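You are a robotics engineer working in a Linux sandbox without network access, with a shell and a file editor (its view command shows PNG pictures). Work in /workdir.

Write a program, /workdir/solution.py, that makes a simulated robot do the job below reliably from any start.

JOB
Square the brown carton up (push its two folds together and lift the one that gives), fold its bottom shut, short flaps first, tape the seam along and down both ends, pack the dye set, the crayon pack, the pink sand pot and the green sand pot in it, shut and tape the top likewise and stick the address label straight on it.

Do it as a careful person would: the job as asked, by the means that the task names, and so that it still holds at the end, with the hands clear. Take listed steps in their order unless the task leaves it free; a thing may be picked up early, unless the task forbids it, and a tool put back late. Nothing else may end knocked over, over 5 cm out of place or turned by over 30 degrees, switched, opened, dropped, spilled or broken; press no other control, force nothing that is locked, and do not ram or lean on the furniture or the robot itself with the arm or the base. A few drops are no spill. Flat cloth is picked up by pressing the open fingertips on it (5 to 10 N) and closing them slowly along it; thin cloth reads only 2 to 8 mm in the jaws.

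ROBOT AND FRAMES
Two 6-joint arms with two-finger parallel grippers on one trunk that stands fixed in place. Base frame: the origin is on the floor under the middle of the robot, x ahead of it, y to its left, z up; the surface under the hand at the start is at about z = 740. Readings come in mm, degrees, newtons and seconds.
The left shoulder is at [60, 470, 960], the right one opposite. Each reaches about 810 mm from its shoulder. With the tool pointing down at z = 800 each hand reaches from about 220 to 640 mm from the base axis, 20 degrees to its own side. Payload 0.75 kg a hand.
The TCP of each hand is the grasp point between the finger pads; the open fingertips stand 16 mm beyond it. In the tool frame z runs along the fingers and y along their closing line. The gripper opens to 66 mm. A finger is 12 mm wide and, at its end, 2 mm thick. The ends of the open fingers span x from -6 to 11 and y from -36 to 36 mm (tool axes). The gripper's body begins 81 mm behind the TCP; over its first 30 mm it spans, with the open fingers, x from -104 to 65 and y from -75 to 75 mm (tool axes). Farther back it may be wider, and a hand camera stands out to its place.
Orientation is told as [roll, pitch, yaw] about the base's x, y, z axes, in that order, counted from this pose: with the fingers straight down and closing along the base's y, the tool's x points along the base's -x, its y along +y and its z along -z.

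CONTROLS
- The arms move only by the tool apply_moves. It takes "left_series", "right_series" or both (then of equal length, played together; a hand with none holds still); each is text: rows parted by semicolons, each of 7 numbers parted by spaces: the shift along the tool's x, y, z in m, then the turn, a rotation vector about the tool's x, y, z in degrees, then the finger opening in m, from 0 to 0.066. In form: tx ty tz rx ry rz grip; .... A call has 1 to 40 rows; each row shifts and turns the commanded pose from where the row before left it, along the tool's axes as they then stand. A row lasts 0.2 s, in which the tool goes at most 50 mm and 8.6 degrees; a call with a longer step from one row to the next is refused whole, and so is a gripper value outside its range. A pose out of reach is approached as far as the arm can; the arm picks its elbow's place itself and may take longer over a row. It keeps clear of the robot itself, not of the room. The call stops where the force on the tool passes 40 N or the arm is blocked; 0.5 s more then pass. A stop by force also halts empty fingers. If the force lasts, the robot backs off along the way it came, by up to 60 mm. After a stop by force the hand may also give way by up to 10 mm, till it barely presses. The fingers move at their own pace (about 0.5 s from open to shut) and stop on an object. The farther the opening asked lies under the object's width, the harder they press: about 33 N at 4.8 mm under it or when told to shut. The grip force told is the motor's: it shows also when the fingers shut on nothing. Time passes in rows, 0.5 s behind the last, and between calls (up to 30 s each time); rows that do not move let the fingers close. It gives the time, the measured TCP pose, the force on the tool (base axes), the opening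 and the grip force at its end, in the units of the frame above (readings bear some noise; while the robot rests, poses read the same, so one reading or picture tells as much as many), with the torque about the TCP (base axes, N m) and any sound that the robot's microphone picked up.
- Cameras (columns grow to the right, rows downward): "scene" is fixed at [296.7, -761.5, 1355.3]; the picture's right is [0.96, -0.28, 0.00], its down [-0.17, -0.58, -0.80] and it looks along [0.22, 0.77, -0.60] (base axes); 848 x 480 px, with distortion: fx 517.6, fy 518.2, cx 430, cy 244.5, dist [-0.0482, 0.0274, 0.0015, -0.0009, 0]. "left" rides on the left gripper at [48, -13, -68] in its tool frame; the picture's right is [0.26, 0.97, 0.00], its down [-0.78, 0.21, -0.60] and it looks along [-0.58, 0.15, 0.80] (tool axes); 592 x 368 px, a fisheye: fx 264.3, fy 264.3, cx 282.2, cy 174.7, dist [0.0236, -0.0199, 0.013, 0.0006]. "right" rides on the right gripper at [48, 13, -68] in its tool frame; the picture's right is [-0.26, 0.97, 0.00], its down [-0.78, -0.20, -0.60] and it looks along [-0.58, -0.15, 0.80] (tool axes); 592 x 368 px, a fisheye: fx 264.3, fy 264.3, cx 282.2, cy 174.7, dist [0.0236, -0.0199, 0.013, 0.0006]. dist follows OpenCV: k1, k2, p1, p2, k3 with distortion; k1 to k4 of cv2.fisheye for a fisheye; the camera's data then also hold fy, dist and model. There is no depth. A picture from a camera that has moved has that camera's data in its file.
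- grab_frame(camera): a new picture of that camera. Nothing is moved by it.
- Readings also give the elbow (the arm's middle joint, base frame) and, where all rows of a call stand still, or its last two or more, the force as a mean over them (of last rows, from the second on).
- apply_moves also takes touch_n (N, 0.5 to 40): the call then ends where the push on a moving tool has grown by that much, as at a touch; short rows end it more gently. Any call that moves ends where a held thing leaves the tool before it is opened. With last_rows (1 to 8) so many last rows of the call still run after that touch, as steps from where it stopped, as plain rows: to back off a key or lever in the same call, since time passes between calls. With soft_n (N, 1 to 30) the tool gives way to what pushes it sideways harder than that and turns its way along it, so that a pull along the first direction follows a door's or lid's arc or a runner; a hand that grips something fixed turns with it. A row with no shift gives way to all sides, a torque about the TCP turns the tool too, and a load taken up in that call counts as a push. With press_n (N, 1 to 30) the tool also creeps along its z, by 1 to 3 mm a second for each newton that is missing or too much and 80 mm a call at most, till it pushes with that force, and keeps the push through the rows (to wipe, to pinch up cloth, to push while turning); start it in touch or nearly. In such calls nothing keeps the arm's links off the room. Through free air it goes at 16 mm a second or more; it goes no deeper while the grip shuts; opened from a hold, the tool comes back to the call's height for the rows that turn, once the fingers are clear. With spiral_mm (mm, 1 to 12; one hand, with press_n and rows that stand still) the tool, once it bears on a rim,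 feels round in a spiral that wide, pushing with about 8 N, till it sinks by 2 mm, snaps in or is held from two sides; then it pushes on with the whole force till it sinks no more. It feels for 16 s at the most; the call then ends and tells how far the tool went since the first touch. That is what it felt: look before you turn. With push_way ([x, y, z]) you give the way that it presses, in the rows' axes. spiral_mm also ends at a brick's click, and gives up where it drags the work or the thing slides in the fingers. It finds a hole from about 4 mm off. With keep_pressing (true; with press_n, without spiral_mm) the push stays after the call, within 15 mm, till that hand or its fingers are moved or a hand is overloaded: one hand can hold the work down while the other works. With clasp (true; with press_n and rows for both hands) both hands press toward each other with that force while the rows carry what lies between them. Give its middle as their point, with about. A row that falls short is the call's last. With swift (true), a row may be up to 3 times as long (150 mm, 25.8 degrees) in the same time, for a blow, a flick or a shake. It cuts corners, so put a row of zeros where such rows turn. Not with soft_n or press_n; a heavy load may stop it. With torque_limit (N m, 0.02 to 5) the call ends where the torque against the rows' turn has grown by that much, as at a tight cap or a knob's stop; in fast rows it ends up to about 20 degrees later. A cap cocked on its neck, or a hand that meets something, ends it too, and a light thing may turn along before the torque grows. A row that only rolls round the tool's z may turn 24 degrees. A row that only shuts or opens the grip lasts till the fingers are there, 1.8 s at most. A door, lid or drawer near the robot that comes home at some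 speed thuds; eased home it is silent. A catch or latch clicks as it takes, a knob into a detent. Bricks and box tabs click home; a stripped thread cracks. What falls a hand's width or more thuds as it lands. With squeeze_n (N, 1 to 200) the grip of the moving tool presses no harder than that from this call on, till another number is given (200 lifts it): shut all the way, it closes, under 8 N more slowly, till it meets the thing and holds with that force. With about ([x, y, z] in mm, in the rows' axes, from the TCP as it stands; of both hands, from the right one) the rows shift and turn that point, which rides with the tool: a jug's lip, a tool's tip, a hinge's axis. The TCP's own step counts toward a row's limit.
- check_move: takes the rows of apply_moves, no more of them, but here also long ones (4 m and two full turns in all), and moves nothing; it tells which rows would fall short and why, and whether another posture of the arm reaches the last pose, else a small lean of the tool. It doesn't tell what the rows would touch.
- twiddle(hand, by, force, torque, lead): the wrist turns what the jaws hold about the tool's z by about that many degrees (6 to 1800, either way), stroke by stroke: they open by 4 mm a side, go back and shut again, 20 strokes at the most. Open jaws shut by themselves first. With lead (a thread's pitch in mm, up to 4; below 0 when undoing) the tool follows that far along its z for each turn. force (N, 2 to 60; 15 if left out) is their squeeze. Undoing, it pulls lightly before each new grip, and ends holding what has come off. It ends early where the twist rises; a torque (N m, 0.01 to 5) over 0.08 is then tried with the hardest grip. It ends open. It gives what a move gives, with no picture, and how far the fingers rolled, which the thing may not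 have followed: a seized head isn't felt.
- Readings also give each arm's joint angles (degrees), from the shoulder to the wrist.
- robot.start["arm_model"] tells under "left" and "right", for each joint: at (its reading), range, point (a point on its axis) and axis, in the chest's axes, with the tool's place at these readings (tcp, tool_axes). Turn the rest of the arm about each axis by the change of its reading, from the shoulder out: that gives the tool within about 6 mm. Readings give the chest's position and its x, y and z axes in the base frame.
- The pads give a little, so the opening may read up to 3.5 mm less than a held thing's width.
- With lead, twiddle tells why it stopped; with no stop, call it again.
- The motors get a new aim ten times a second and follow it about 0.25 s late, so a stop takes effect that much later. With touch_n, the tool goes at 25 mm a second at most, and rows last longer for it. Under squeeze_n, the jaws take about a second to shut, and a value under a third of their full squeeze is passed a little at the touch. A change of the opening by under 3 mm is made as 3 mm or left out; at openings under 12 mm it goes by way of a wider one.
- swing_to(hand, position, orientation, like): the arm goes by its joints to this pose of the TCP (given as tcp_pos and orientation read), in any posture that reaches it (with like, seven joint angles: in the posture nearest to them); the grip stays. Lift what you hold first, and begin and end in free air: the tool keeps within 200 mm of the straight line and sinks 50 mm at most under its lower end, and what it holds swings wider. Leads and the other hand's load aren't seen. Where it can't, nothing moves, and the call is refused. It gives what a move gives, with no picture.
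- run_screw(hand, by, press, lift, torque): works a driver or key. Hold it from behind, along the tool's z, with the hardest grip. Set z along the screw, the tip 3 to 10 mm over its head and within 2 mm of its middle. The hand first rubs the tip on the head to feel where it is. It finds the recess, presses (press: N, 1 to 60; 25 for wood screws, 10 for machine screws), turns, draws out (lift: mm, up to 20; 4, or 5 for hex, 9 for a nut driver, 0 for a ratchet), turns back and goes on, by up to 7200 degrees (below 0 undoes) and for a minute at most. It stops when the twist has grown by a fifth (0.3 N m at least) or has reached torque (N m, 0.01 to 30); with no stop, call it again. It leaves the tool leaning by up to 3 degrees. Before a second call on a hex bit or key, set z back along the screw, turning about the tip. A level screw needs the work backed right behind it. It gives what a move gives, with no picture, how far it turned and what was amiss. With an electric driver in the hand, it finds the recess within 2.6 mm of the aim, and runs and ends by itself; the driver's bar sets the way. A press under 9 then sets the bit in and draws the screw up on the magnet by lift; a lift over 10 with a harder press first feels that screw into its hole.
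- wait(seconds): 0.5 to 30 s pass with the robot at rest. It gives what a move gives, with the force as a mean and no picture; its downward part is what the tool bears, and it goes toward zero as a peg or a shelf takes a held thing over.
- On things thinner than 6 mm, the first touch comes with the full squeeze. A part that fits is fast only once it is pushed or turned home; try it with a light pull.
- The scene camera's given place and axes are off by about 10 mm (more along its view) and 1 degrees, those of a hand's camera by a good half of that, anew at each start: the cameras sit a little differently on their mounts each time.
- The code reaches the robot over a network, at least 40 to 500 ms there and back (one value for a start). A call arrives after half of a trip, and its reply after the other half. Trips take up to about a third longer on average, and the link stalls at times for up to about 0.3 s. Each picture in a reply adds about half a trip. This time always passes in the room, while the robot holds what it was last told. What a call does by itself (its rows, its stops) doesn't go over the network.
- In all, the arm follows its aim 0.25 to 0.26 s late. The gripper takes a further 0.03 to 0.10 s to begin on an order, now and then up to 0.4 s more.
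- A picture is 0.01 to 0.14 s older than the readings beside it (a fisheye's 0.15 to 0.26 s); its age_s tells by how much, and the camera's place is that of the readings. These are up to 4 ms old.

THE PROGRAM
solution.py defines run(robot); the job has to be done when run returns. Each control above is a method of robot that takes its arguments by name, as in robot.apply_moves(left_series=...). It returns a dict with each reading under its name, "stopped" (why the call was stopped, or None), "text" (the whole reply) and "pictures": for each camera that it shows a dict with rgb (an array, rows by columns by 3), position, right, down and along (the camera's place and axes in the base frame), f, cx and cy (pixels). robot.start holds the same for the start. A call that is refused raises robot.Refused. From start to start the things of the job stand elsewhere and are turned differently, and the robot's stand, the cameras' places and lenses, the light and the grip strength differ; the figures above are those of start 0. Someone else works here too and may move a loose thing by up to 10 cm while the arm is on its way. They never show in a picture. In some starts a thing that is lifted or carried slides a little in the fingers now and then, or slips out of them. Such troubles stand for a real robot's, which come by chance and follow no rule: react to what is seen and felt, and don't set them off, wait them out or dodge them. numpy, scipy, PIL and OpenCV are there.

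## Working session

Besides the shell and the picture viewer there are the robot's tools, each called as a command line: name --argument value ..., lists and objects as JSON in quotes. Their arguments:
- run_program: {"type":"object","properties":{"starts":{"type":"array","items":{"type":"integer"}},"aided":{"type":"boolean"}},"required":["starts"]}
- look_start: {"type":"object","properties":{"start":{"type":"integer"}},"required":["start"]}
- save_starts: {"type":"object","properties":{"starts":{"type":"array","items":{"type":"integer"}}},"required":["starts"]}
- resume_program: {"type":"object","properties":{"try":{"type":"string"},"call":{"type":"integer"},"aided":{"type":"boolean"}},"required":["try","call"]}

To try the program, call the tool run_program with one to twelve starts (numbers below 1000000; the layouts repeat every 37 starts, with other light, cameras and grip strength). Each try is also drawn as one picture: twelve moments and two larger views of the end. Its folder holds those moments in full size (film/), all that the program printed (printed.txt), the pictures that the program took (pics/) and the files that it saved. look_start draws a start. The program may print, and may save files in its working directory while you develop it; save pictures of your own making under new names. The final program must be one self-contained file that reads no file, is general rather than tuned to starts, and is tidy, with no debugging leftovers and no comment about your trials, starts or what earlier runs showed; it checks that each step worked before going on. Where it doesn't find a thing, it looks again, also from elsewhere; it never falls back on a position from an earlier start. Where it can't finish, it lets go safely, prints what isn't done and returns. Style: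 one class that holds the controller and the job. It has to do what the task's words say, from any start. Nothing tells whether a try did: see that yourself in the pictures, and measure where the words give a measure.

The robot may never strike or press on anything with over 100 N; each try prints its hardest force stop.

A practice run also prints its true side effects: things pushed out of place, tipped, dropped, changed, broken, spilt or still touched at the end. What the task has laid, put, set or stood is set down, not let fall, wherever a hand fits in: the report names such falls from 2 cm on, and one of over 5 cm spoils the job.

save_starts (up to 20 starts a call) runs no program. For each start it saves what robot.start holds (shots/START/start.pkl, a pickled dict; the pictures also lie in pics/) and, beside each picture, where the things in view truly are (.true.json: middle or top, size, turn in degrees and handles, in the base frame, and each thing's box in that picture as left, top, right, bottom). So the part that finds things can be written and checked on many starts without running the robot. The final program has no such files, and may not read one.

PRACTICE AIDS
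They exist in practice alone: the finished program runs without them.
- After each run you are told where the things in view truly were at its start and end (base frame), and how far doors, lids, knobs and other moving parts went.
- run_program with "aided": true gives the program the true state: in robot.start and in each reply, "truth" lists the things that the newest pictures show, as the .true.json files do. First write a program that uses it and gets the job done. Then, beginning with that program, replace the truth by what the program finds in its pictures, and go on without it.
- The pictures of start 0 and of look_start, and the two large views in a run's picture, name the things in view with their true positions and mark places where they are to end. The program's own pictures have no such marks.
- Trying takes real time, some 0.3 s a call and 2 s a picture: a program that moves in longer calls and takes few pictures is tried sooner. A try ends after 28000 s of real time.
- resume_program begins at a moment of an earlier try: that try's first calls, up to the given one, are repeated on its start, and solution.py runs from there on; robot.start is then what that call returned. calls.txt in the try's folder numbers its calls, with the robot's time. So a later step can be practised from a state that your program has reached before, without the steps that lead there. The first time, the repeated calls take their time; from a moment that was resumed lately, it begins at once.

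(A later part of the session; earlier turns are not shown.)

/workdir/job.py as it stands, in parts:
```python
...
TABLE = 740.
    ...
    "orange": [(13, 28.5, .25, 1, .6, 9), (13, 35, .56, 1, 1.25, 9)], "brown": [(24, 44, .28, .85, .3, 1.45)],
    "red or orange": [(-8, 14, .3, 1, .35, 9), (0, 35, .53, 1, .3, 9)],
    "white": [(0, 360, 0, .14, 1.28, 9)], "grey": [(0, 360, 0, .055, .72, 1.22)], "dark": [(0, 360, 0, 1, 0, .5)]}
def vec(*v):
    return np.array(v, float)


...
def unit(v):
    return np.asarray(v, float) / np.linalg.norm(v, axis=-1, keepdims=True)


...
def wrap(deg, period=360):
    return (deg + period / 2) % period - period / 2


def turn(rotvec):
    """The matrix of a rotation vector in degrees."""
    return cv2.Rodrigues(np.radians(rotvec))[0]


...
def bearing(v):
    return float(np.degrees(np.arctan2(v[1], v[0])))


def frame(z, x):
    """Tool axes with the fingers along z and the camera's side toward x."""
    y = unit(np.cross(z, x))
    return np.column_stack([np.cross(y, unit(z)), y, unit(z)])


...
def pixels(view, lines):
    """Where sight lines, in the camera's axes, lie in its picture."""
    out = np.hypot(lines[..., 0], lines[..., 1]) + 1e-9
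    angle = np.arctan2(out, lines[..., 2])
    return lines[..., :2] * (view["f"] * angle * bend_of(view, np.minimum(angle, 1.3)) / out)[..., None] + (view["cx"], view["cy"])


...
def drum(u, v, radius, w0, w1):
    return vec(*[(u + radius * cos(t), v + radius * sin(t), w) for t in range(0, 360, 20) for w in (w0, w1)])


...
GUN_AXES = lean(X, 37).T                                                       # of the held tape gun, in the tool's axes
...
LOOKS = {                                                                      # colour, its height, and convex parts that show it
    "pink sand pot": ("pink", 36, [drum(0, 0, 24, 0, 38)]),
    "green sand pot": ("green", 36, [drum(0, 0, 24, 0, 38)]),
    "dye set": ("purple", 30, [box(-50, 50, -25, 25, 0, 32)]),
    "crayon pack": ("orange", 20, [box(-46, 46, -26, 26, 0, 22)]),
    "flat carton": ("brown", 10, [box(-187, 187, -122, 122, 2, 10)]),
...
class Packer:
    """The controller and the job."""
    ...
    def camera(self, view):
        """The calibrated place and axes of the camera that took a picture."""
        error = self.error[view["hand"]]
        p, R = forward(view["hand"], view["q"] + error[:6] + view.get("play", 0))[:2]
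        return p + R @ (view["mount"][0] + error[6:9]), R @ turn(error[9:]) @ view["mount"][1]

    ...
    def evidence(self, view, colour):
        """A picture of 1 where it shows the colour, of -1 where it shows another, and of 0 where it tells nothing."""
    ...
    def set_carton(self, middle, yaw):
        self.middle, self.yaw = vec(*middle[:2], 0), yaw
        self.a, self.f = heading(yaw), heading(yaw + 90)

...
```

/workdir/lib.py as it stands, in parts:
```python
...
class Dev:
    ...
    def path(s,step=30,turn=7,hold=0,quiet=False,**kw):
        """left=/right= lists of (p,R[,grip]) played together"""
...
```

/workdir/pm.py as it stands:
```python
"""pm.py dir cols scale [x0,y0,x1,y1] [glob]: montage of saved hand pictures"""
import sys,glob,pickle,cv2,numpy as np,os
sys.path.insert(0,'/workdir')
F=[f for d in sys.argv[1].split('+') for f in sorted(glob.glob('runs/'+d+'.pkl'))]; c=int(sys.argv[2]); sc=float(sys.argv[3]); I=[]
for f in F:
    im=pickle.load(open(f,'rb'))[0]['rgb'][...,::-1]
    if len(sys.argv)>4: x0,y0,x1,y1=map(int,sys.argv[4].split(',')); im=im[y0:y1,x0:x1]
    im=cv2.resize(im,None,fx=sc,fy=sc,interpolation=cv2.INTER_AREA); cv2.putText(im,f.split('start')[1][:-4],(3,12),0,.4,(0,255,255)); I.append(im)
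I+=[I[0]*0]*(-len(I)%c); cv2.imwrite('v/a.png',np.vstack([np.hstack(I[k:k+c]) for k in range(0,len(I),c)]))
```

run_program --starts '[0,1,6,7,8,9]' --aided true

```text
start 0: the program ran to its end; ended at 277 s after 127 calls; force stops 0; side effects: party carton back bottom is still touched; party carton right bottom is still touched; picture: runs/080_start0/film.png
truly, at the start (base frame, mm): brown carton middle [464.0, -141.0, 742.0], turned -104.0 degrees; dye set middle [428.0, 112.0, 756.0], turned 67.0 degrees; brown carton inside top [423.0, -131.0, 818.0], turned -104.0 degrees; crayon pack middle [457.0, 285.0, 751.0], turned -161.0 degrees; sand pot middle [350.0, 237.0, 759.0], turned 131.0 degrees; sand pot middle [535.0, 89.0, 759.0], turned -62.0 degrees; address label middle [578.0, 244.0, 815.0], turned -103.0 degrees; label feeder middle [603.0, 237.0, 777.0], turned -103.0 degrees; brown carton left bottom flap middle [392.0, -87.0, 748.0], turned to 0.0 degrees (shut 90.0, open 0.0); brown carton front bottom flap middle [380.0, -121.0, 742.0], turned to 0.0 degrees (shut 90.0, open 0.0); brown carton back bottom flap middle [344.0, -266.0, 751.0], turned to 0.0 degrees (shut 90.0, open 0.0); brown carton left wall middle [472.0, -107.0, 748.0], turned to 2.0 degrees (shut 90.0, open 0.0); brown carton right bottom flap middle [340.0, -301.0, 744.0], turned to -0.0 degrees (shut 90.0, open 0.0); brown carton back wall middle [428.0, -287.0, 751.0], turned to 178.0 degrees (shut 90.0, open 0.0); brown carton right wall middle [420.0, -321.0, 744.0], turned to 2.0 degrees (shut 90.0, open 0.0); brown carton left top flap middle [552.0, -127.0, 748.0], turned to 0.0 degrees (shut 90.0, open 0.0)
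truly, at the end (base frame, mm): brown carton middle [316.0, 13.0, 864.0], turned -82.0 degrees; brown carton inside top [392.0, 24.0, 906.0], turned -82.0 degrees; crayon pack middle [457.0, 285.0, 751.0], turned -161.0 degrees; sand pot middle [553.0, 375.0, 759.0], turned -110.0 degrees; sand pot middle [535.0, 89.0, 759.0], turned -62.0 degrees; address label middle [578.0, 244.0, 815.0], turned -103.0 degrees; brown carton right bottom flap middle [409.0, -87.0, 943.0], turned to 22.7 degrees (shut 90.0, open 0.0); brown carton right wall middle [408.0, -102.0, 864.0], turned to 78.5 degrees (shut 90.0, open 0.0); brown carton back bottom flap middle [471.0, 5.0, 950.0], turned to -2.2 degrees (shut 90.0, open 0.0); brown carton left bottom flap middle [376.0, 94.0, 937.0], turned to 42.6 degrees (shut 90.0, open 0.0); brown carton back wall middle [469.0, 5.0, 864.0], turned to 101.5 degrees (shut 90.0, open 0.0); brown carton right top flap middle [408.0, -101.0, 781.0], turned to 1.1 degrees (shut 90.0, open 0.0); brown carton left wall middle [377.0, 120.0, 864.0], turned to 78.5 degrees (shut 90.0, open 0.0); brown carton front bottom flap middle [311.0, 12.0, 950.0], turned to -7.7 degrees (shut 90.0, open 0.0); brown carton back top flap middle [467.0, 5.0, 778.0], turned to 3.3 degrees (shut 90.0, open 0.0); brown carton left top flap middle [377.0, 120.0, 782.0], turned to -0.8 degrees (shut 90.0, open 0.0)
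truly, parts that move: brown carton left bottom flap turns from 90 (shut) to 0 (open) degrees: 0 at the start, 0 to 77.5 on the way, 42.6 at the end; brown carton front bottom flap turns from 90 (shut) to 0 (open) degrees: 0 at the start, -8 to 0.6 on the way, -7.7 at the end; brown carton back bottom flap turns from 90 (shut) to 0 (open) degrees: 0 at the start, -11.1 to 0 on the way, -2.2 at the end; brown carton left wall turns from 90 (shut) to 0 (open) degrees: 2 at the start, 2 to 104 on the way, 78.5 at the end; brown carton right bottom flap turns from 90 (shut) to 0 (open) degrees: -0 at the start, -0 to 22.7 on the way, 22.7 at the end; brown carton back wall turns from 90 (shut) to 0 (open) degrees: 178 at the start, 76 to 178 on the way, 101.5 at the end; brown carton right wall turns from 90 (shut) to 0 (open) degrees: 2 at the start, 2 to 104 on the way, 78.5 at the end; brown carton left top flap turns from 90 (shut) to 0 (open) degrees: 0 at the start, -4.9 to 0 on the way, -0.8 at the end

start 1: the program ran to its end; ended at 267 s after 142 calls; force stops 0; side effects: party carton back bottom is still touched; party carton left bottom is still touched; party carton right bottom is still touched; picture: runs/080_start1/film.png
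truly, at the start (base frame, mm): brown carton middle [412.0, -152.0, 742.0], turned -95.0 degrees; dye set middle [480.0, 259.0, 756.0], turned 137.0 degrees; brown carton inside top [370.0, -149.0, 818.0], turned -95.0 degrees; crayon pack middle [339.0, 110.0, 751.0], turned -112.0 degrees; sand pot middle [483.0, 127.0, 759.0], turned 9.0 degrees; sand pot middle [347.0, 278.0, 759.0], turned 121.0 degrees; address label middle [601.0, 114.0, 815.0], turned -89.0 degrees; brown carton back wall middle [400.0, -302.0, 751.0], turned to 178.0 degrees (shut 90.0, open 0.0); brown carton left wall middle [415.0, -117.0, 748.0], turned to 2.0 degrees (shut 90.0, open 0.0); brown carton front top flap middle [498.0, -159.0, 742.0], turned to 0.0 degrees (shut 90.0, open 0.0); brown carton front bottom flap middle [326.0, -145.0, 742.0], turned to 0.0 degrees (shut 90.0, open 0.0); brown carton left top flap middle [497.0, -124.0, 748.0], turned to 0.0 degrees (shut 90.0, open 0.0); brown carton back top flap middle [486.0, -309.0, 751.0], turned to 0.0 degrees (shut 90.0, open 0.0); brown carton left bottom flap middle [333.0, -111.0, 748.0], turned to 0.0 degrees (shut 90.0, open 0.0); brown carton back bottom flap middle [314.0, -295.0, 751.0], turned to 0.0 degrees (shut 90.0, open 0.0); leaflet middle [760.0, -188.0, 873.0], turned -81.0 degrees
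truly, at the end (base frame, mm): brown carton middle [374.0, 103.0, 864.0], turned -80.0 degrees; dye set middle [450.0, 292.0, 756.0], turned 106.0 degrees; brown carton inside top [449.0, 116.0, 907.0], turned -80.0 degrees; crayon pack middle [530.0, 352.0, 751.0], turned -64.0 degrees; sand pot middle [590.0, 253.0, 759.0], turned -3.0 degrees; sand pot middle [346.0, 353.0, 759.0], turned -80.0 degrees; address label middle [601.0, 114.0, 815.0], turned -89.0 degrees; brown carton right bottom flap middle [434.0, -69.0, 946.0], turned to -6.1 degrees (shut 90.0, open 0.0); brown carton right wall middle [437.0, -67.0, 864.0], turned to 26.7 degrees (shut 90.0, open 0.0); brown carton front bottom flap middle [368.0, 102.0, 950.0], turned to -9.0 degrees (shut 90.0, open 0.0); brown carton back bottom flap middle [468.0, -17.0, 950.0], turned to -1.8 degrees (shut 90.0, open 0.0); brown carton left bottom flap middle [397.0, 148.0, 946.0], turned to 11.0 degrees (shut 90.0, open 0.0); brown carton back wall middle [467.0, -17.0, 864.0], turned to 153.3 degrees (shut 90.0, open 0.0); brown carton right top flap middle [437.0, -67.0, 781.0], turned to -0.9 degrees (shut 90.0, open 0.0); brown carton left wall middle [403.0, 152.0, 864.0], turned to 26.7 degrees (shut 90.0, open 0.0); brown carton back top flap middle [465.0, -17.0, 778.0], turned to 2.7 degrees (shut 90.0, open 0.0)
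truly, parts that move: brown carton back wall turns from 90 (shut) to 0 (open) degrees: 178 at the start, 76.8 to 178 on the way, 153.3 at the end; brown carton left wall turns from 90 (shut) to 0 (open) degrees: 2 at the start, 2 to 103.2 on the way, 26.7 at the end; brown carton front top flap turns from 90 (shut) to 0 (open) degrees: 0 at the start, 0 to 1.3 on the way, 1.3 at the end; brown carton front bottom flap turns from 90 (shut) to 0 (open) degrees: 0 at the start, -9 to 0.2 on the way, -9 at the end; brown carton left top flap turns from 90 (shut) to 0 (open) degrees: 0 at the start, -1.8 to 0 on the way, -1.3 at the end; brown carton back top flap turns from 90 (shut) to 0 (open) degrees: 0 at the start, -0.6 to 2.7 on the way, 2.7 at the end; brown carton left bottom flap turns from 90 (shut) to 0 (open) degrees: 0 at the start, 0 to 30.4 on the way, 11 at the end; brown carton back bottom flap turns from 90 (shut) to 0 (open) degrees: 0 at the start, -7.7 to 0.4 on the way, -1.8 at the end

start 6: the program ran to its end; ended at 334 s after 142 calls; force stops 0; side effects: party carton back bottom is still touched; party carton right bottom is still touched; picture: runs/080_start6/film.png
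truly, at the start (base frame, mm): brown carton middle [478.0, -139.0, 742.0], turned -80.0 degrees; dye set middle [471.0, 307.0, 756.0], turned 132.0 degrees; brown carton inside top [437.0, -146.0, 818.0], turned -80.0 degrees; crayon pack middle [353.0, 101.0, 751.0], turned 8.0 degrees; sand pot middle [354.0, 189.0, 759.0], turned -13.0 degrees; sand pot middle [494.0, 72.0, 759.0], turned -82.0 degrees; address label middle [642.0, 158.0, 815.0], turned -104.0 degrees; brown carton left bottom flap middle [391.0, -118.0, 748.0], turned to 0.0 degrees (shut 90.0, open 0.0); brown carton front bottom flap middle [393.0, -154.0, 742.0], turned to 0.0 degrees (shut 90.0, open 0.0); brown carton left wall middle [472.0, -104.0, 748.0], turned to 2.0 degrees (shut 90.0, open 0.0); brown carton back bottom flap middle [419.0, -301.0, 751.0], turned to 0.0 degrees (shut 90.0, open 0.0); brown carton left top flap middle [553.0, -90.0, 748.0], turned to 0.0 degrees (shut 90.0, open 0.0); brown carton front top flap middle [563.0, -124.0, 742.0], turned to 0.0 degrees (shut 90.0, open 0.0); brown carton back wall middle [504.0, -286.0, 751.0], turned to 178.0 degrees (shut 90.0, open 0.0); brown carton right bottom flap middle [429.0, -335.0, 744.0], turned to -0.0 degrees (shut 90.0, open 0.0); brown carton right wall middle [511.0, -321.0, 744.0], turned to 2.0 degrees (shut 90.0, open 0.0)
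truly, at the end (base frame, mm): brown carton middle [314.0, 11.0, 864.0], turned -82.0 degrees; dye set middle [471.0, 307.0, 756.0], turned 132.0 degrees; brown carton inside top [390.0, 22.0, 906.0], turned -82.0 degrees; crayon pack middle [593.0, 377.0, 751.0], turned -10.0 degrees; sand pot middle [370.0, 380.0, 759.0], turned 151.0 degrees; sand pot middle [592.0, 276.0, 759.0], turned -112.0 degrees; address label middle [642.0, 158.0, 815.0], turned -104.0 degrees; brown carton right bottom flap middle [407.0, -89.0, 943.0], turned to 22.6 degrees (shut 90.0, open 0.0); brown carton right wall middle [407.0, -103.0, 864.0], turned to 78.7 degrees (shut 90.0, open 0.0); brown carton back bottom flap middle [469.0, 4.0, 950.0], turned to -2.0 degrees (shut 90.0, open 0.0); brown carton left bottom flap middle [374.0, 92.0, 936.0], turned to 43.1 degrees (shut 90.0, open 0.0); brown carton back wall middle [468.0, 4.0, 864.0], turned to 101.3 degrees (shut 90.0, open 0.0); brown carton right top flap middle [406.0, -102.0, 781.0], turned to 1.0 degrees (shut 90.0, open 0.0); brown carton left wall middle [375.0, 118.0, 864.0], turned to 78.7 degrees (shut 90.0, open 0.0); brown carton front bottom flap middle [309.0, 10.0, 950.0], turned to -7.6 degrees (shut 90.0, open 0.0); brown carton left top flap middle [375.0, 119.0, 782.0], turned to -0.8 degrees (shut 90.0, open 0.0)
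truly, parts that move: brown carton left bottom flap turns from 90 (shut) to 0 (open) degrees: 0 at the start, 0 to 74.7 on the way, 43.1 at the end; brown carton front bottom flap turns from 90 (shut) to 0 (open) degrees: 0 at the start, -8.1 to 0.5 on the way, -7.6 at the end; brown carton left wall turns from 90 (shut) to 0 (open) degrees: 2 at the start, 2 to 103.8 on the way, 78.7 at the end; brown carton back bottom flap turns from 90 (shut) to 0 (open) degrees: 0 at the start, -13.7 to 0 on the way, -2 at the end; brown carton left top flap turns from 90 (shut) to 0 (open) degrees: 0 at the start, -4.8 to 0 on the way, -0.8 at the end; brown carton front top flap turns from 90 (shut) to 0 (open) degrees: 0 at the start, -0.8 to 10 on the way, -0.8 at the end; brown carton back wall turns from 90 (shut) to 0 (open) degrees: 178 at the start, 76.2 to 178 on the way, 101.3 at the end; brown carton right bottom flap turns from 90 (shut) to 0 (open) degrees: -0 at the start, -0 to 22.6 on the way, 22.6 at the end

start 7: the program ran to its end; ended at 267 s after 118 calls; force stops 0; side effects: party carton back bottom is still touched; party carton right bottom is still touched; picture: runs/080_start7/film.png
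truly, at the start (base frame, mm): brown carton middle [365.0, 30.0, 742.0], turned -54.0 degrees; dye set middle [311.0, 353.0, 756.0], turned -177.0 degrees; brown carton inside top [331.0, 5.0, 818.0], turned -54.0 degrees; crayon pack middle [444.0, 246.0, 751.0], turned -174.0 degrees; sand pot middle [318.0, 256.0, 759.0], turned 157.0 degrees; sand pot middle [479.0, 351.0, 759.0], turned -52.0 degrees; address label middle [563.0, 171.0, 815.0], turned -92.0 degrees; brown carton left bottom flap middle [277.0, 10.0, 748.0], turned to 0.0 degrees (shut 90.0, open 0.0); brown carton front bottom flap middle [295.0, -20.0, 742.0], turned to 0.0 degrees (shut 90.0, open 0.0); brown carton left wall middle [345.0, 58.0, 748.0], turned to 2.0 degrees (shut 90.0, open 0.0); brown carton back bottom flap middle [382.0, -142.0, 751.0], turned to 0.0 degrees (shut 90.0, open 0.0); label feeder middle [589.0, 170.0, 777.0], turned -92.0 degrees; brown carton back wall middle [452.0, -92.0, 751.0], turned to 178.0 degrees (shut 90.0, open 0.0); brown carton left top flap middle [412.0, 106.0, 748.0], turned to 0.0 degrees (shut 90.0, open 0.0); brown carton right bottom flap middle [406.0, -169.0, 744.0], turned to -0.0 degrees (shut 90.0, open 0.0); brown carton front top flap middle [435.0, 80.0, 742.0], turned to 0.0 degrees (shut 90.0, open 0.0)
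truly, at the end (base frame, mm): brown carton middle [317.0, 2.0, 864.0], turned -81.0 degrees; dye set middle [311.0, 353.0, 756.0], turned -177.0 degrees; brown carton inside top [393.0, 14.0, 906.0], turned -81.0 degrees; crayon pack middle [499.0, 462.0, 751.0], turned 129.0 degrees; sand pot middle [376.0, 441.0, 759.0], turned -28.0 degrees; sand pot middle [479.0, 351.0, 759.0], turned -52.0 degrees; address label middle [563.0, 171.0, 815.0], turned -92.0 degrees; brown carton right bottom flap middle [410.0, -90.0, 943.0], turned to 23.0 degrees (shut 90.0, open 0.0); brown carton right wall middle [411.0, -104.0, 864.0], turned to 83.8 degrees (shut 90.0, open 0.0); brown carton back bottom flap middle [471.0, 10.0, 951.0], turned to -0.2 degrees (shut 90.0, open 0.0); brown carton left bottom flap middle [379.0, 86.0, 932.0], turned to 52.2 degrees (shut 90.0, open 0.0); brown carton back wall middle [471.0, 10.0, 864.0], turned to 96.2 degrees (shut 90.0, open 0.0); brown carton left wall middle [377.0, 117.0, 865.0], turned to 83.8 degrees (shut 90.0, open 0.0); brown carton right top flap middle [411.0, -104.0, 781.0], turned to 0.6 degrees (shut 90.0, open 0.0); brown carton front bottom flap middle [315.0, 2.0, 951.0], turned to -4.3 degrees (shut 90.0, open 0.0); brown carton back top flap middle [467.0, 10.0, 778.0], turned to 5.2 degrees (shut 90.0, open 0.0)
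truly, parts that move: brown carton left bottom flap turns from 90 (shut) to 0 (open) degrees: 0 at the start, 0 to 82.1 on the way, 52.2 at the end; brown carton front bottom flap turns from 90 (shut) to 0 (open) degrees: 0 at the start, -4.3 to 0.2 on the way, -4.3 at the end; brown carton left wall turns from 90 (shut) to 0 (open) degrees: 2 at the start, 2 to 103 on the way, 83.8 at the end; brown carton back bottom flap turns from 90 (shut) to 0 (open) degrees: 0 at the start, -8.8 to 0.5 on the way, -0.2 at the end; brown carton back wall turns from 90 (shut) to 0 (open) degrees: 178 at the start, 77 to 178 on the way, 96.2 at the end; brown carton left top flap turns from 90 (shut) to 0 (open) degrees: 0 at the start, -1.5 to 0.3 on the way, -1.4 at the end; brown carton right bottom flap turns from 90 (shut) to 0 (open) degrees: -0 at the start, -0.1 to 23.5 on the way, 23 at the end; brown carton front top flap turns from 90 (shut) to 0 (open) degrees: 0 at the start, 0 to 1.4 on the way, 1.4 at the end

start 8: the program ran to its end; ended at 436 s after 214 calls; force stops 0; side effects: party carton back bottom is still touched; party carton front bottom is still touched; party gun is still touched; picture: runs/080_start8/film.png
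truly, at the start (base frame, mm): brown carton middle [410.0, -125.0, 742.0], turned -90.0 degrees; dye set middle [307.0, 108.0, 756.0], turned -90.0 degrees; brown carton inside top [368.0, -125.0, 818.0], turned -90.0 degrees; crayon pack middle [401.0, 52.0, 751.0], turned 14.0 degrees; sand pot middle [334.0, 235.0, 759.0], turned 51.0 degrees; sand pot middle [442.0, 179.0, 759.0], turned -70.0 degrees; address label middle [555.0, 140.0, 815.0], turned -90.0 degrees; brown carton left bottom flap middle [328.0, -90.0, 748.0], turned to 0.0 degrees (shut 90.0, open 0.0); brown carton front bottom flap middle [324.0, -125.0, 742.0], turned to 0.0 degrees (shut 90.0, open 0.0); brown carton left wall middle [410.0, -90.0, 748.0], turned to 2.0 degrees (shut 90.0, open 0.0); brown carton back bottom flap middle [324.0, -275.0, 751.0], turned to 0.0 degrees (shut 90.0, open 0.0); brown carton back wall middle [410.0, -275.0, 751.0], turned to 178.0 degrees (shut 90.0, open 0.0); brown carton left top flap middle [492.0, -90.0, 748.0], turned to 0.0 degrees (shut 90.0, open 0.0); brown carton right bottom flap middle [328.0, -310.0, 744.0], turned to -0.0 degrees (shut 90.0, open 0.0); brown carton front top flap middle [496.0, -125.0, 742.0], turned to 0.0 degrees (shut 90.0, open 0.0); label feeder middle [581.0, 140.0, 777.0], turned -90.0 degrees
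truly, at the end (base frame, mm): brown carton middle [306.0, -15.0, 864.0], turned -74.0 degrees; dye set middle [500.0, 284.0, 756.0], turned -23.0 degrees; brown carton inside top [380.0, 5.0, 906.0], turned -74.0 degrees; crayon pack middle [576.0, 386.0, 751.0], turned -9.0 degrees; sand pot middle [355.0, 343.0, 759.0], turned -152.0 degrees; sand pot middle [456.0, 385.0, 759.0], turned -43.0 degrees; address label middle [555.0, 140.0, 815.0], turned -90.0 degrees; brown carton left bottom flap middle [359.0, 73.0, 905.0], turned to 95.0 degrees (shut 90.0, open 0.0); red tape gun middle [447.0, -265.0, 899.0], turned 114.0 degrees; brown carton left wall middle [351.0, 110.0, 864.0], turned to 87.4 degrees (shut 90.0, open 0.0); brown carton front bottom flap middle [343.0, -5.0, 912.0], turned to 90.4 degrees (shut 90.0, open 0.0); brown carton back bottom flap middle [419.0, 9.0, 912.0], turned to 90.4 degrees (shut 90.0, open 0.0); brown carton back wall middle [455.0, 20.0, 864.0], turned to 92.6 degrees (shut 90.0, open 0.0); brown carton left top flap middle [350.0, 111.0, 782.0], turned to -1.3 degrees (shut 90.0, open 0.0); brown carton right bottom flap middle [402.0, -68.0, 905.0], turned to 94.9 degrees (shut 90.0, open 0.0); brown carton front top flap middle [307.0, -15.0, 778.0], turned to 1.7 degrees (shut 90.0, open 0.0)
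truly, parts that move: brown carton left bottom flap turns from 90 (shut) to 0 (open) degrees: 0 at the start, 0 to 157.1 on the way, 95 at the end; brown carton front bottom flap turns from 90 (shut) to 0 (open) degrees: 0 at the start, -1.5 to 90.5 on the way, 90.4 at the end; brown carton left wall turns from 90 (shut) to 0 (open) degrees: 2 at the start, 2 to 103.9 on the way, 87.4 at the end; brown carton back bottom flap turns from 90 (shut) to 0 (open) degrees: 0 at the start, -10 to 90.5 on the way, 90.4 at the end; brown carton back wall turns from 90 (shut) to 0 (open) degrees: 178 at the start, 76.1 to 178 on the way, 92.6 at the end; brown carton left top flap turns from 90 (shut) to 0 (open) degrees: 0 at the start, -1.5 to 0 on the way, -1.3 at the end; brown carton right bottom flap turns from 90 (shut) to 0 (open) degrees: -0 at the start, -0 to 155.1 on the way, 94.9 at the end; brown carton front top flap turns from 90 (shut) to 0 (open) degrees: 0 at the start, 0 to 4.1 on the way, 1.7 at the end

start 9: the program ran to its end; ended at 404 s after 195 calls; force stops 0; side effects: party carton back bottom is still touched; party carton front bottom is still touched; party gun is still touched; picture: runs/080_start9/film.png
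truly, at the start (base frame, mm): brown carton middle [437.0, -64.0, 742.0], turned -93.0 degrees; dye set middle [321.0, 134.0, 756.0], turned 102.0 degrees; brown carton inside top [395.0, -62.0, 818.0], turned -93.0 degrees; crayon pack middle [460.0, 193.0, 751.0], turned 107.0 degrees; sand pot middle [335.0, 304.0, 759.0], turned -78.0 degrees; sand pot middle [422.0, 339.0, 759.0], turned -13.0 degrees; address label middle [611.0, 151.0, 815.0], turned -103.0 degrees; brown carton left bottom flap middle [356.0, -25.0, 748.0], turned to 0.0 degrees (shut 90.0, open 0.0); brown carton front bottom flap middle [351.0, -60.0, 742.0], turned to 0.0 degrees (shut 90.0, open 0.0); brown carton left wall middle [439.0, -29.0, 748.0], turned to 2.0 degrees (shut 90.0, open 0.0); brown carton back bottom flap middle [343.0, -209.0, 751.0], turned to 0.0 degrees (shut 90.0, open 0.0); brown carton left top flap middle [521.0, -33.0, 748.0], turned to 0.0 degrees (shut 90.0, open 0.0); brown carton back wall middle [429.0, -214.0, 751.0], turned to 178.0 degrees (shut 90.0, open 0.0); brown carton front top flap middle [523.0, -69.0, 742.0], turned to 0.0 degrees (shut 90.0, open 0.0); brown carton right bottom flap middle [345.0, -245.0, 744.0], turned to -0.0 degrees (shut 90.0, open 0.0); brown carton right wall middle [427.0, -249.0, 744.0], turned to 2.0 degrees (shut 90.0, open 0.0)
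truly, at the end (base frame, mm): brown carton middle [305.0, -19.0, 864.0], turned -75.0 degrees; dye set middle [562.0, 303.0, 756.0], turned -148.0 degrees; brown carton inside top [379.0, 1.0, 906.0], turned -75.0 degrees; crayon pack middle [502.0, 401.0, 751.0], turned 122.0 degrees; sand pot middle [335.0, 304.0, 759.0], turned -78.0 degrees; sand pot middle [422.0, 339.0, 759.0], turned -13.0 degrees; address label middle [611.0, 151.0, 815.0], turned -103.0 degrees; brown carton left bottom flap middle [359.0, 69.0, 905.0], turned to 94.9 degrees (shut 90.0, open 0.0); red tape gun middle [429.0, -154.0, 1053.0], turned 109.0 degrees; brown carton left wall middle [350.0, 106.0, 864.0], turned to 87.5 degrees (shut 90.0, open 0.0); brown carton front bottom flap middle [342.0, -9.0, 912.0], turned to 90.4 degrees (shut 90.0, open 0.0); brown carton back bottom flap middle [418.0, 5.0, 912.0], turned to 90.4 degrees (shut 90.0, open 0.0); brown carton back wall middle [455.0, 15.0, 864.0], turned to 92.5 degrees (shut 90.0, open 0.0); brown carton left top flap middle [350.0, 107.0, 781.0], turned to -1.2 degrees (shut 90.0, open 0.0); brown carton right bottom flap middle [401.0, -73.0, 906.0], turned to 93.2 degrees (shut 90.0, open 0.0); brown carton front top flap middle [305.0, -19.0, 778.0], turned to 0.5 degrees (shut 90.0, open 0.0)
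truly, parts that move: brown carton left bottom flap turns from 90 (shut) to 0 (open) degrees: 0 at the start, 0 to 157 on the way, 94.9 at the end; brown carton front bottom flap turns from 90 (shut) to 0 (open) degrees: 0 at the start, -1.5 to 90.4 on the way, 90.4 at the end; brown carton left wall turns from 90 (shut) to 0 (open) degrees: 2 at the start, 2 to 103.3 on the way, 87.5 at the end; brown carton back bottom flap turns from 90 (shut) to 0 (open) degrees: 0 at the start, -8.6 to 90.4 on the way, 90.4 at the end; brown carton left top flap turns from 90 (shut) to 0 (open) degrees: 0 at the start, -1.3 to 0 on the way, -1.2 at the end; brown carton back wall turns from 90 (shut) to 0 (open) degrees: 178 at the start, 76.7 to 178 on the way, 92.5 at the end; brown carton front top flap turns from 90 (shut) to 0 (open) degrees: 0 at the start, 0 to 3.6 on the way, 0.5 at the end; brown carton right bottom flap turns from 90 (shut) to 0 (open) degrees: -0 at the start, -0 to 153.1 on the way, 93.2 at the end
```

```bash
cd /workdir && ./sm 080 3 "STEP|NOT SEEN" | grep -vE "STEP [01]"
```

```text
== 080_start0
STEP 2 squaring the carton up call 53 wall 186 cpu 9
STEP 3 folding the bottom call 115 wall 457 cpu 11
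[125|266] fold_short:821 r 444,-110,894 e 22,-16,26 g0 F18   | 392,9,864 y-82 t90 fbf-8 lbf44 lw78 rbf23
[126|276] fold_short:822   | 392,9,864 y-82 t90 fbf-8 lbf43 lw78 rbf23
FAIL RuntimeError("a short flap doesn't fold") ['job:3', 'go_on:87', '<lambda>:1290', 'shut:865', 'fold_short:823']
== 080_start1
STEP 2 squaring the carton up call 77 wall 250 cpu 12
STEP 3 folding the bottom call 130 wall 474 cpu 14
[140|257] fold_short:821 r 416,-77,891 e -6,17,23 g0 F19   | 420,43,864 y-80 t90 fbf-9 lbf11 lw26 rbf-6
[141|267] fold_short:822   | 420,43,864 y-80 t90 fbf-9 lbf11 lw27 rbf-6
FAIL RuntimeError("a short flap doesn't fold") ['job:3', 'go_on:87', '<lambda>:1290', 'shut:865', 'fold_short:823']
== 080_start6
STEP 2 squaring the carton up call 68 wall 277 cpu 11
STEP 3 folding the bottom call 130 wall 566 cpu 13
[140|323] fold_short:821 r 446,-112,894 e 24,-18,26 g0 F18   | 391,8,864 y-82 t90 btf6 fbf-8 lbf44 lw79 rbf23
[141|333] fold_short:822   | 391,8,864 y-82 t90 btf5 fbf-8 lbf43 lw79 rbf23
FAIL RuntimeError("a short flap doesn't fold") ['job:3', 'go_on:87', '<lambda>:1290', 'shut:865', 'fold_short:823']
== 080_start7
STEP 2 squaring the carton up call 53 wall 193 cpu 10
STEP 3 folding the bottom call 106 wall 449 cpu 11
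[116|256] fold_short:821 r 451,-106,911 e 28,-12,43 g0 F31   | 394,7,864 y-81 t90 btf5 fbf-4 lbf53 lw84 rbf24
[117|266] fold_short:822   | 394,6,864 y-81 t90 btf5 fbf-4 lbf52 lw84 rbf23
FAIL RuntimeError("a short flap doesn't fold") ['job:3', 'go_on:87', '<lambda>:1290', 'shut:865', 'fold_short:823']
== 080_start8
STEP 2 squaring the carton up call 83 wall 292 cpu 13
STEP 3 folding the bottom call 137 wall 524 cpu 14
STEP 4 taping the bottom call 181 wall 779 cpu 15
[212|434] dab:919 r 479,-280,923 e -3,5,-1 g22 F10  roller 127,-28,-21 RO 170,-34,47 
[213|435] dab:919 r 479,-280,923 e -3,3,-2 g22 F11  roller 127,-27,-22 RO 170,-34,47 
FAIL RuntimeError("the tape doesn't take") ['job:3', 'go_on:87', '<lambda>:1290', 'tape:992', 'tape_half:940']
== 080_start9
STEP 2 squaring the carton up call 53 wall 177 cpu 10
STEP 3 folding the bottom call 106 wall 441 cpu 11
STEP 4 taping the bottom call 150 wall 706 cpu 12
[193|401] dab:919 r 454,-168,1085 e 0,1,-4 g22 F3  roller 109,3,12 RO 171,-34,24 rip
[194|403] tape_half:949 r 449,-140,1085 e 1,-2,-3 g22 F6  roller 80,6,12 RO 171,-34,24 
FAIL RuntimeError("the tape doesn't run") ['job:3', 'go_on:87', '<lambda>:1290', 'tape:992', 'tape_half:950']
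```

```bash
cd /workdir && for s in 0 1 9; do echo == $s; sed -n '/stand_up:76/,/fold_short:82/p' runs/080_start$s/log.txt | grep -vE "find_carton|^ +\{" | cut -c1-150 | grep -E "\| |CARTON" | head -18; done; for s in 8 9; do echo == $s; sed -n '/hold_shut/,$p' runs/080_start$s/log.txt | cut -c1-190 | tail -22 | grep -E "roller|SEEN|hold_shut"; done
```

```text
== 0
[97|209] stand_up:769 r 470,-72,979 e 5,-3,7 g2 F4   | 423,-79,868 y-80 t82 bbf-5 ftf10 ltf-5 lw45
[98|210] stand_up:770 r 469,-70,977 e 4,-2,5 g40 F4   | 425,-79,864 y-67 t90 bbf-4 lw41
[99|212] stand_up:771 r 476,-131,1018 e 2,-3,-0 g40 F9   | 426,-83,864 y-69 t90 lw39
   CARTON standing guess [ 396.7 -128.8  -82. ] seen [ 421.7 -142.8  -69.2   39.5] err [ 1.4  4.7 -0.2] share 0.92 426,-83,864 y-69 t90 lw39
[107|225] pinch:782 r 499,-133,957 e -1,2,-1 g2 F3   | 424,-84,864 y-70 t90 lw39
[108|226] carry:793 r 476,-138,959 e 1,-0,0 g2 F10   | 412,-77,865 y-82 t89 lw43
[112|235] lock_square:810 l 399,120,965 e 6,7,1 g48 F7 r 466,-26,961 e 7,-7,3 g2 F11   | 390,8,866 y-81 t88 lbf8 lw64
[113|239] lock_square:811 l 413,61,925 e 12,3,17 g46 F14   | 391,-30,864 y-83 t90 lbf69 lw91
[114|244] lock_square:812   | 391,-30,864 y-82 t90 lbf78 lw91
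[115|246] lock_square:813 l 397,89,1019 e 1,0,3 g48 F4   | 380,-12,864 y-82 t90 lbf46 lw85
[118|250] pinch:781 l 446,71,960 e -0,1,2 g50 F6   | 380,-12,864 y-82 t90 lbf45 lw85
[119|252] pinch:782 l 447,71,961 e 1,1,2 g2 F4   | 380,-10,864 y-82 t90 lbf44 lw84
[122|255] fold_short:819 r 462,-51,1022 e -1,-0,3 g40 F11   | 381,-10,864 y-82 t90 lbf44 lw84
== 1
[112|207] stand_up:769 r 465,-68,970 e -1,1,-2 g2 F7   | 414,-82,866 y-82 t89 lw43
[113|208] stand_up:770 r 467,-69,971 e 1,-0,-1 g40 F7   | 415,-84,864 y-80 t90 lw43
   CARTON standing guess [ 396.7 -128.8  -82. ] seen [ 398.2 -129.3  -79.    40.5] err [-2.2 13.   1. ] share 0.89 414,-84,864 y-80 t90 lw43
[122|220] pinch:782 r 478,-134,957 e 1,1,-2 g2 F5   | 413,-84,864 y-80 t90 lw42
[123|221] carry:793 r 476,-137,958 e 1,1,-1 g2 F11   | 414,-85,864 y-82 t89 lw42
[124|222] lock_square:808 l 368,126,1086 e -1,1,-0 g66 F5   | 415,-85,864 y-82 t89 lw42
[125|224] lock_square:808 l 390,140,1013 e 0,1,1 g48 F2   | 415,-85,865 y-82 t89 lw42
[127|229] lock_square:810 l 400,118,965 e 7,5,1 g48 F7 r 463,-22,958 e 4,-3,-1 g2 F12   | 388,2,864 y-81 t89 lbf6 lw65
[128|232] lock_square:811 l 419,76,906 e 18,19,-2 g48 F9   | 403,-50,864 y-82 t90 lbf7 lw93
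[129|237] lock_square:812   | 404,-50,864 y-82 t90 lbf7 lw94
[130|239] lock_square:813 l 397,89,1017 e 0,0,1 g48 F5   | 388,10,866 y-82 t89 lbf6 lw62
[131|240] pinch:780 l 396,89,1020 e 0,0,1 g48 F5   | 388,10,864 y-82 t89 lbf6 lw62
[133|243] pinch:781 l 452,69,973 e 6,-1,15 g51 F10   | 388,-6,864 y-83 t90 fbf-8 lbf30 lw73
[134|244] pinch:782 l 452,69,967 e 6,-1,8 g2 F6   | 388,-2,864 y-82 t90 fbf-4 lbf16 lw69
== 9
[88|184] stand_up:769 r 468,-69,974 e 2,-1,2 g2 F10   | 410,-78,872 y-82 t88 lw47
[89|186] stand_up:770 r 468,-69,973 e 2,-1,1 g39 F6   | 414,-80,864 y-80 t90 lw47
   CARTON standing guess [ 396.7 -128.8  -82. ] seen [ 412.2 -130.8  -79.2   47.5] err [7.8 2.5 0.8] share 0.89 414,-80,864 y-80 t90 lw47
[98|200] pinch:782 r 491,-134,957 e 0,2,-2 g3 F4   | 417,-81,864 y-79 t90 lw48
[99|201] carry:793 r 477,-138,958 e 2,0,-0 g2 F10   | 406,-81,864 y-82 t90 lw48
[101|204] lock_square:808 l 388,138,1012 e -1,-1,0 g48 F2   | 406,-81,864 y-82 t89 lw48
[102|206] lock_square:809 l 389,133,966 e -1,-0,1 g48 F2   | 406,-81,865 y-82 t89 lw48
[103|210] lock_square:810 l 397,118,965 e 4,5,0 g48 F6 r 462,-21,958 e 4,-2,-1 g3 F11   | 380,6,864 y-81 t90 lbf5 lw72
[104|213] lock_square:811 l 412,59,922 e 11,2,14 g47 F12   | 388,-28,864 y-81 t90 lbf79 lw90
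[105|218] lock_square:812   | 388,-26,865 y-81 t90 lbf94 lw90
[106|220] lock_square:813 l 397,89,1018 e 1,0,2 g48 F3   | 378,-12,865 y-81 t90 lbf60 lw87
[107|221] pinch:780 l 397,90,1021 e 0,1,2 g48 F4   | 378,-12,864 y-81 t90 lbf60 lw87
[110|226] pinch:782 l 447,69,961 e 1,-1,2 g2 F4   | 376,-12,864 y-81 t90 lbf60 lw87
[111|227] unpinch:786 r 460,-18,957 e 1,1,-1 g40 F11   | 376,-12,864 y-81 t90 lbf59 lw87
== 8
[189|398] hold_shut:856 l 367,80,917 e 1,2,1 g65 F20   | 380,2,864 y-74 t90 bbf90 fbf90 lbf95 lw87 rbf95
   SEEN tape gun [ 462.  -546.     9.5] err [18.   0.  -0.5] 0.74
[195|410] take_gun:887 r 425,-569,894 e 2,0,-1 g22 F9  roller 605,48,-1 RO 162,-27,44 
[198|420] tape_half:936 r 495,-383,1011 e -0,0,1 g22 F6  roller 229,-26,56 RO 171,-34,48 
[199|421] tape_half:936 r 503,-367,1019 e -1,0,-0 g22 F7  roller 221,-27,56 RO 171,-34,47 
[202|424] tape_half:938 l 367,80,917 e 1,2,1 g65 F24 r 488,-308,927 e -1,0,2 g22 F4  roller 156,-24,-17 RO 169,-34,47 
[203|426] tape_half:939 r 490,-308,922 e 1,-0,-2 g22 F6  roller 156,-23,-21 RO 170,-35,47 
[204|427] tape_half:939 r 487,-307,922 e -1,1,-2 g22 F10  roller 155,-26,-22 RO 170,-35,47 
[205|428] dab:919 r 485,-298,922 e -1,0,-2 g22 F11  roller 147,-26,-23 RO 169,-34,47 
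[206|429] dab:919 r 481,-291,921 e -4,6,-3 g22 F10  roller 139,-30,-24 RO 170,-34,47 
[207|430] dab:919 r 478,-283,922 e -7,12,-2 g22 F11  roller 130,-32,-22 RO 171,-34,47 
[208|431] dab:919 r 478,-282,923 e -6,11,-2 g22 F9  roller 130,-33,-20 RO 169,-35,47 
[209|432] dab:919 r 477,-280,922 e -7,11,-2 g22 F10  roller 128,-33,-20 RO 169,-35,48 
[210|433] dab:919 r 478,-280,924 e -5,9,-1 g22 F10  roller 127,-30,-21 RO 171,-33,46 
[211|434] dab:919 r 479,-279,924 e -4,7,-1 g22 F9  roller 127,-29,-21 RO 170,-33,47 
[212|434] dab:919 r 479,-280,923 e -3,5,-1 g22 F10  roller 127,-28,-21 RO 170,-34,47 
[213|435] dab:919 r 479,-280,923 e -3,3,-2 g22 F11  roller 127,-27,-22 RO 170,-34,47 
== 9
[172|374] dab:919 r 487,-291,923 e -2,6,-1 g22 F9  roller 133,2,-22 RO 174,-33,25 
[173|375] dab:919 r 485,-285,924 e -4,10,-1 g22 F7  roller 127,0,-23 RO 175,-31,25 
[174|376] dab:919 r 485,-285,924 e -3,8,-1 g22 F9  roller 127,0,-23 RO 175,-31,25 
[175|377] dab:919 r 485,-285,923 e -3,6,-1 g22 F10  roller 127,0,-22 RO 174,-32,25 
[176|378] dab:919 r 485,-285,924 e -2,5,-1 g22 F9  roller 127,0,-22 RO 174,-31,27 
[177|379] dab:919 r 485,-285,923 e -1,2,-1 g22 F11  roller 127,1,-22 RO 174,-32,26 
[178|380] dab:919 r 486,-285,923 e -0,0,-2 g22 F10  roller 127,2,-23 RO 174,-31,26  | 380,-2,864 y-75 t90 bbf90 fbf90 lbf95 lw87 rbf93
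[179|381] dab:919 r 486,-285,922 e 1,-1,-2 g22 F10  roller 127,4,-25 RO 174,-30,25 rip
[180|384] tape_half:941 l 364,76,917 e -0,-0,1 g64 F24 r 497,-315,1008 e 3,0,-2 g22 F9  roller 164,7,39 RO 174,-33,25 
[181|389] tape_half:942 r 462,-194,1130 e 1,1,-0 g22 F10  roller 130,6,60 RO 171,-34,23 
[184|392] tape_half:944 r 456,-169,1110 e 2,0,-1 g22 F1  roller 104,3,39 RO 172,-33,26 
[185|393] tape_half:945 r 455,-170,1110 e 1,-1,-0 g22 F7  roller 108,3,38 RO 171,-33,25 
[186|394] dab:919 r 454,-169,1102 e -0,-0,-1 g22 F4  roller 106,2,30 RO 172,-34,26 
[187|395] dab:919 r 454,-169,1099 e 0,-0,-2 g22 F2  roller 108,3,26 RO 172,-33,24 
[188|396] dab:919 r 454,-169,1091 e -0,-0,-7 g22 F1  roller 110,-1,18 RO 171,-35,26 
[189|397] dab:919 r 454,-170,1087 e -0,-1,-9 g22 F3  roller 111,-1,15 RO 171,-35,26 
[190|398] dab:919 r 453,-170,1087 e -0,-1,-8 g22 F1  roller 113,-1,13 RO 171,-33,25 
[191|399] dab:919 r 454,-169,1086 e -0,0,-7 g22 F1  roller 111,-1,13 RO 171,-34,27  | 380,-2,864 y-75 t90 bbf90 fbf90 lbf95 lw88 rbf93
[192|400] dab:919 r 454,-168,1086 e 0,0,-5 g22 F1  roller 111,1,11 RO 172,-32,25 
[193|401] dab:919 r 454,-168,1085 e 0,1,-4 g22 F3  roller 109,3,12 RO 171,-34,24 rip
[194|403] tape_half:949 r 449,-140,1085 e 1,-2,-3 g22 F6  roller 80,6,12 RO 171,-34,24 
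```

```bash
cd /workdir && export OMP_NUM_THREADS=1
ls runs/080_start8/*.pkl runs/080_start9/*.pkl | xargs -n1 basename | tr '\n' ' '; grep -h "SEEN tape" runs/080_start*/log.txt | tr '\n' ';'
```

```text
032_left.pkl 044_left.pkl 047_left.pkl 050_left.pkl 062_left.pkl 074_left.pkl 086_left.pkl 087_right.pkl 095_left.pkl 096_right.pkl 112_left.pkl 113_right.pkl 124_left.pkl 125_right.pkl 184_left.pkl 185_right.pkl 192_right.pkl 196_right.pkl 197_left.pkl 200_right.pkl 201_left.pkl lay.pkl states.pkl 032_left.pkl 044_left.pkl 056_left.pkl 057_right.pkl 065_left.pkl 066_right.pkl 082_left.pkl 083_right.pkl 093_left.pkl 094_right.pkl 153_left.pkl 154_right.pkl 160_right.pkl 164_right.pkl 165_left.pkl 168_right.pkl 169_left.pkl 182_right.pkl 183_left.pkl lay.pkl states.pkl    SEEN tape gun [ 505.  -543.5   10. ] err [11.   2.5  0. ] 0.73;   SEEN tape gun [ 461. -533.   10.] err [17. 13.  0.] 0.70;   SEEN tape gun [ 505.  -542.5   10. ] err [11.   3.5  0. ] 0.75;   SEEN tape gun [ 442.5 -449.5    9. ] err [-1.5 -3.5 -1. ] 0.73;   SEEN tape gun [ 453.  -548.     9.5] err [ 9.  -2.  -0.5] 0.74;   SEEN tape gun [ 462.  -546.     9.5] err [18.   0.  -0.5] 0.74;   SEEN tape gun [ 455.  -496.5    9.5] err [11.  -0.5 -0.5] 0.72;   SEEN tape gun [ 462.5 -495.5    9.5] err [18.5  0.5 -0.5] 0.76;
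```

```bash
cd /workdir && export OMP_NUM_THREADS=1 && python3 pm.py '080_start9/160_right+080_start9/169_left+080_start9/183_left+080_start8/201_left+080_start9/168_right+080_start8/200_right' 2 1
```

```text
(no output)
```

View /workdir/v/a.png

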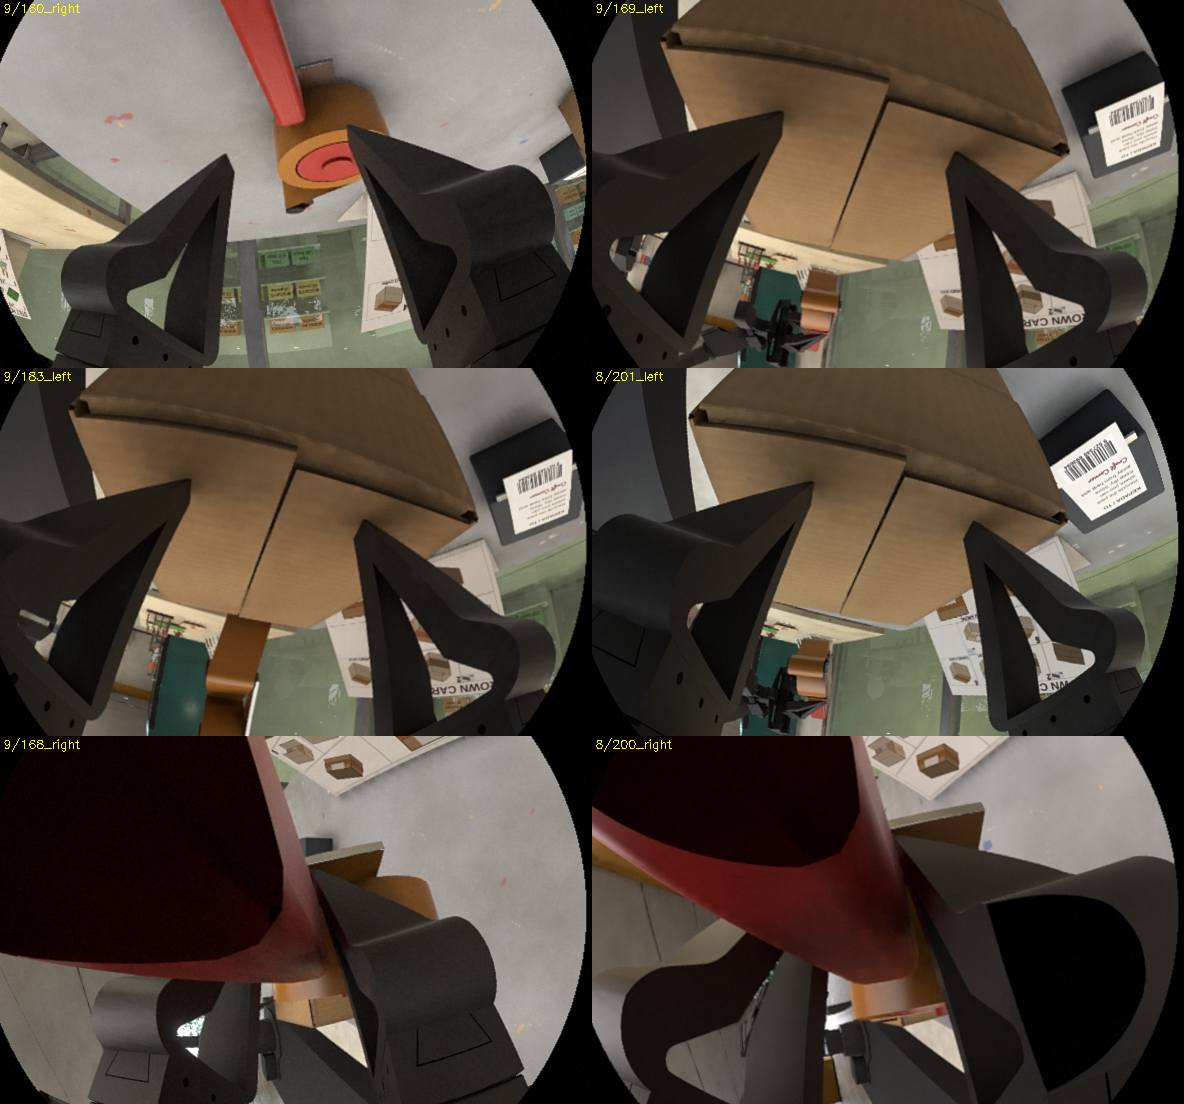

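```bash
cd /workdir && export OMP_NUM_THREADS=1 && cat > off.py <<'E'
"""offline helpers: load a saved hand picture with the controller's state"""
import sys,glob; sys.path.insert(0,'/workdir')
from dev import *
def load(f):
    v,T,st,where,pose=pickle.load(open(f,'rb')); s=Packer.__new__(Packer); s.__dict__.update(st); s.T=T; s.where=where; s.rp=pose
    if hasattr(s,'yaw'): s.set_carton(s.middle,s.yaw)
    return s,v
def draw(s,v,im,parts,c=(0,255,255),k=1):
    o,A=s.camera(v)
    for P in parts:
        from scipy.spatial import ConvexHull
        L=unit(P-o); F=frame(L.mean(0),A[:,0]); Q=L@F; H=ConvexHull(Q[:,:2]/np.maximum(Q[:,2:],.02)).vertices
        E=np.vstack([np.linspace(P[a],P[b],12) for a,b in zip(H,np.roll(H,-1))]); cv2.polylines(im,[np.int32(k*pixels(v,(E-o)@A))],True,c,1)
def gunpose(s):
    from scipy.optimize import least_squares
    t=s.T['red tape gun']; G=vec(*t['centre']); hd=vec(*t['handles'][0])-G; R0=s.rp[1]@GUN_AXES
    f=lambda x:(lambda R:np.r_[R@vec(-93.4,-17,0)-hd,np.degrees(np.arccos(np.clip(R[2,2],-1,1)))-t['tilt'],np.hypot(*R[:2,0])*wrap(bearing(R[:,0])-t['yaw'])])(turn(x)@R0)
    return G,turn(least_squares(f,np.zeros(3)+.01).x)@R0
def show(I,c):
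    I=list(I); I+=[I[0]*0]*(-len(I)%c); cv2.imwrite('/workdir/v/a.png',np.vstack([np.hstack(I[k:k+c]) for k in range(0,len(I),c)]))
E
python3 - <<'E'
from off import *
I=[]
for f in ('080_start9/160_right','080_start8/192_right'):
    s,v=load(f'runs/{f}.pkl'); t=s.T['red tape gun']; G=vec(*t['centre'][:2],TABLE)+(5,-3,0); R=turn(t['yaw']*Z)
    im=cv2.resize(v['rgb'][...,::-1],None,fx=2.5,fy=2.5); e=s.evidence(v,'red or orange'); ev=cv2.resize(np.uint8(127*(e+1)),None,fx=2.5,fy=2.5)[...,None].repeat(3,2)
    for x in (im,ev): draw(s,v,x,[G+p@R.T for p in LOOKS['tape gun'][2]+[drum(141,-50,12.5,5,53)]],k=2.5); I.append(x[0:560,520:1020])
show(I[:2],2)
E
```

```text
(no output)
```

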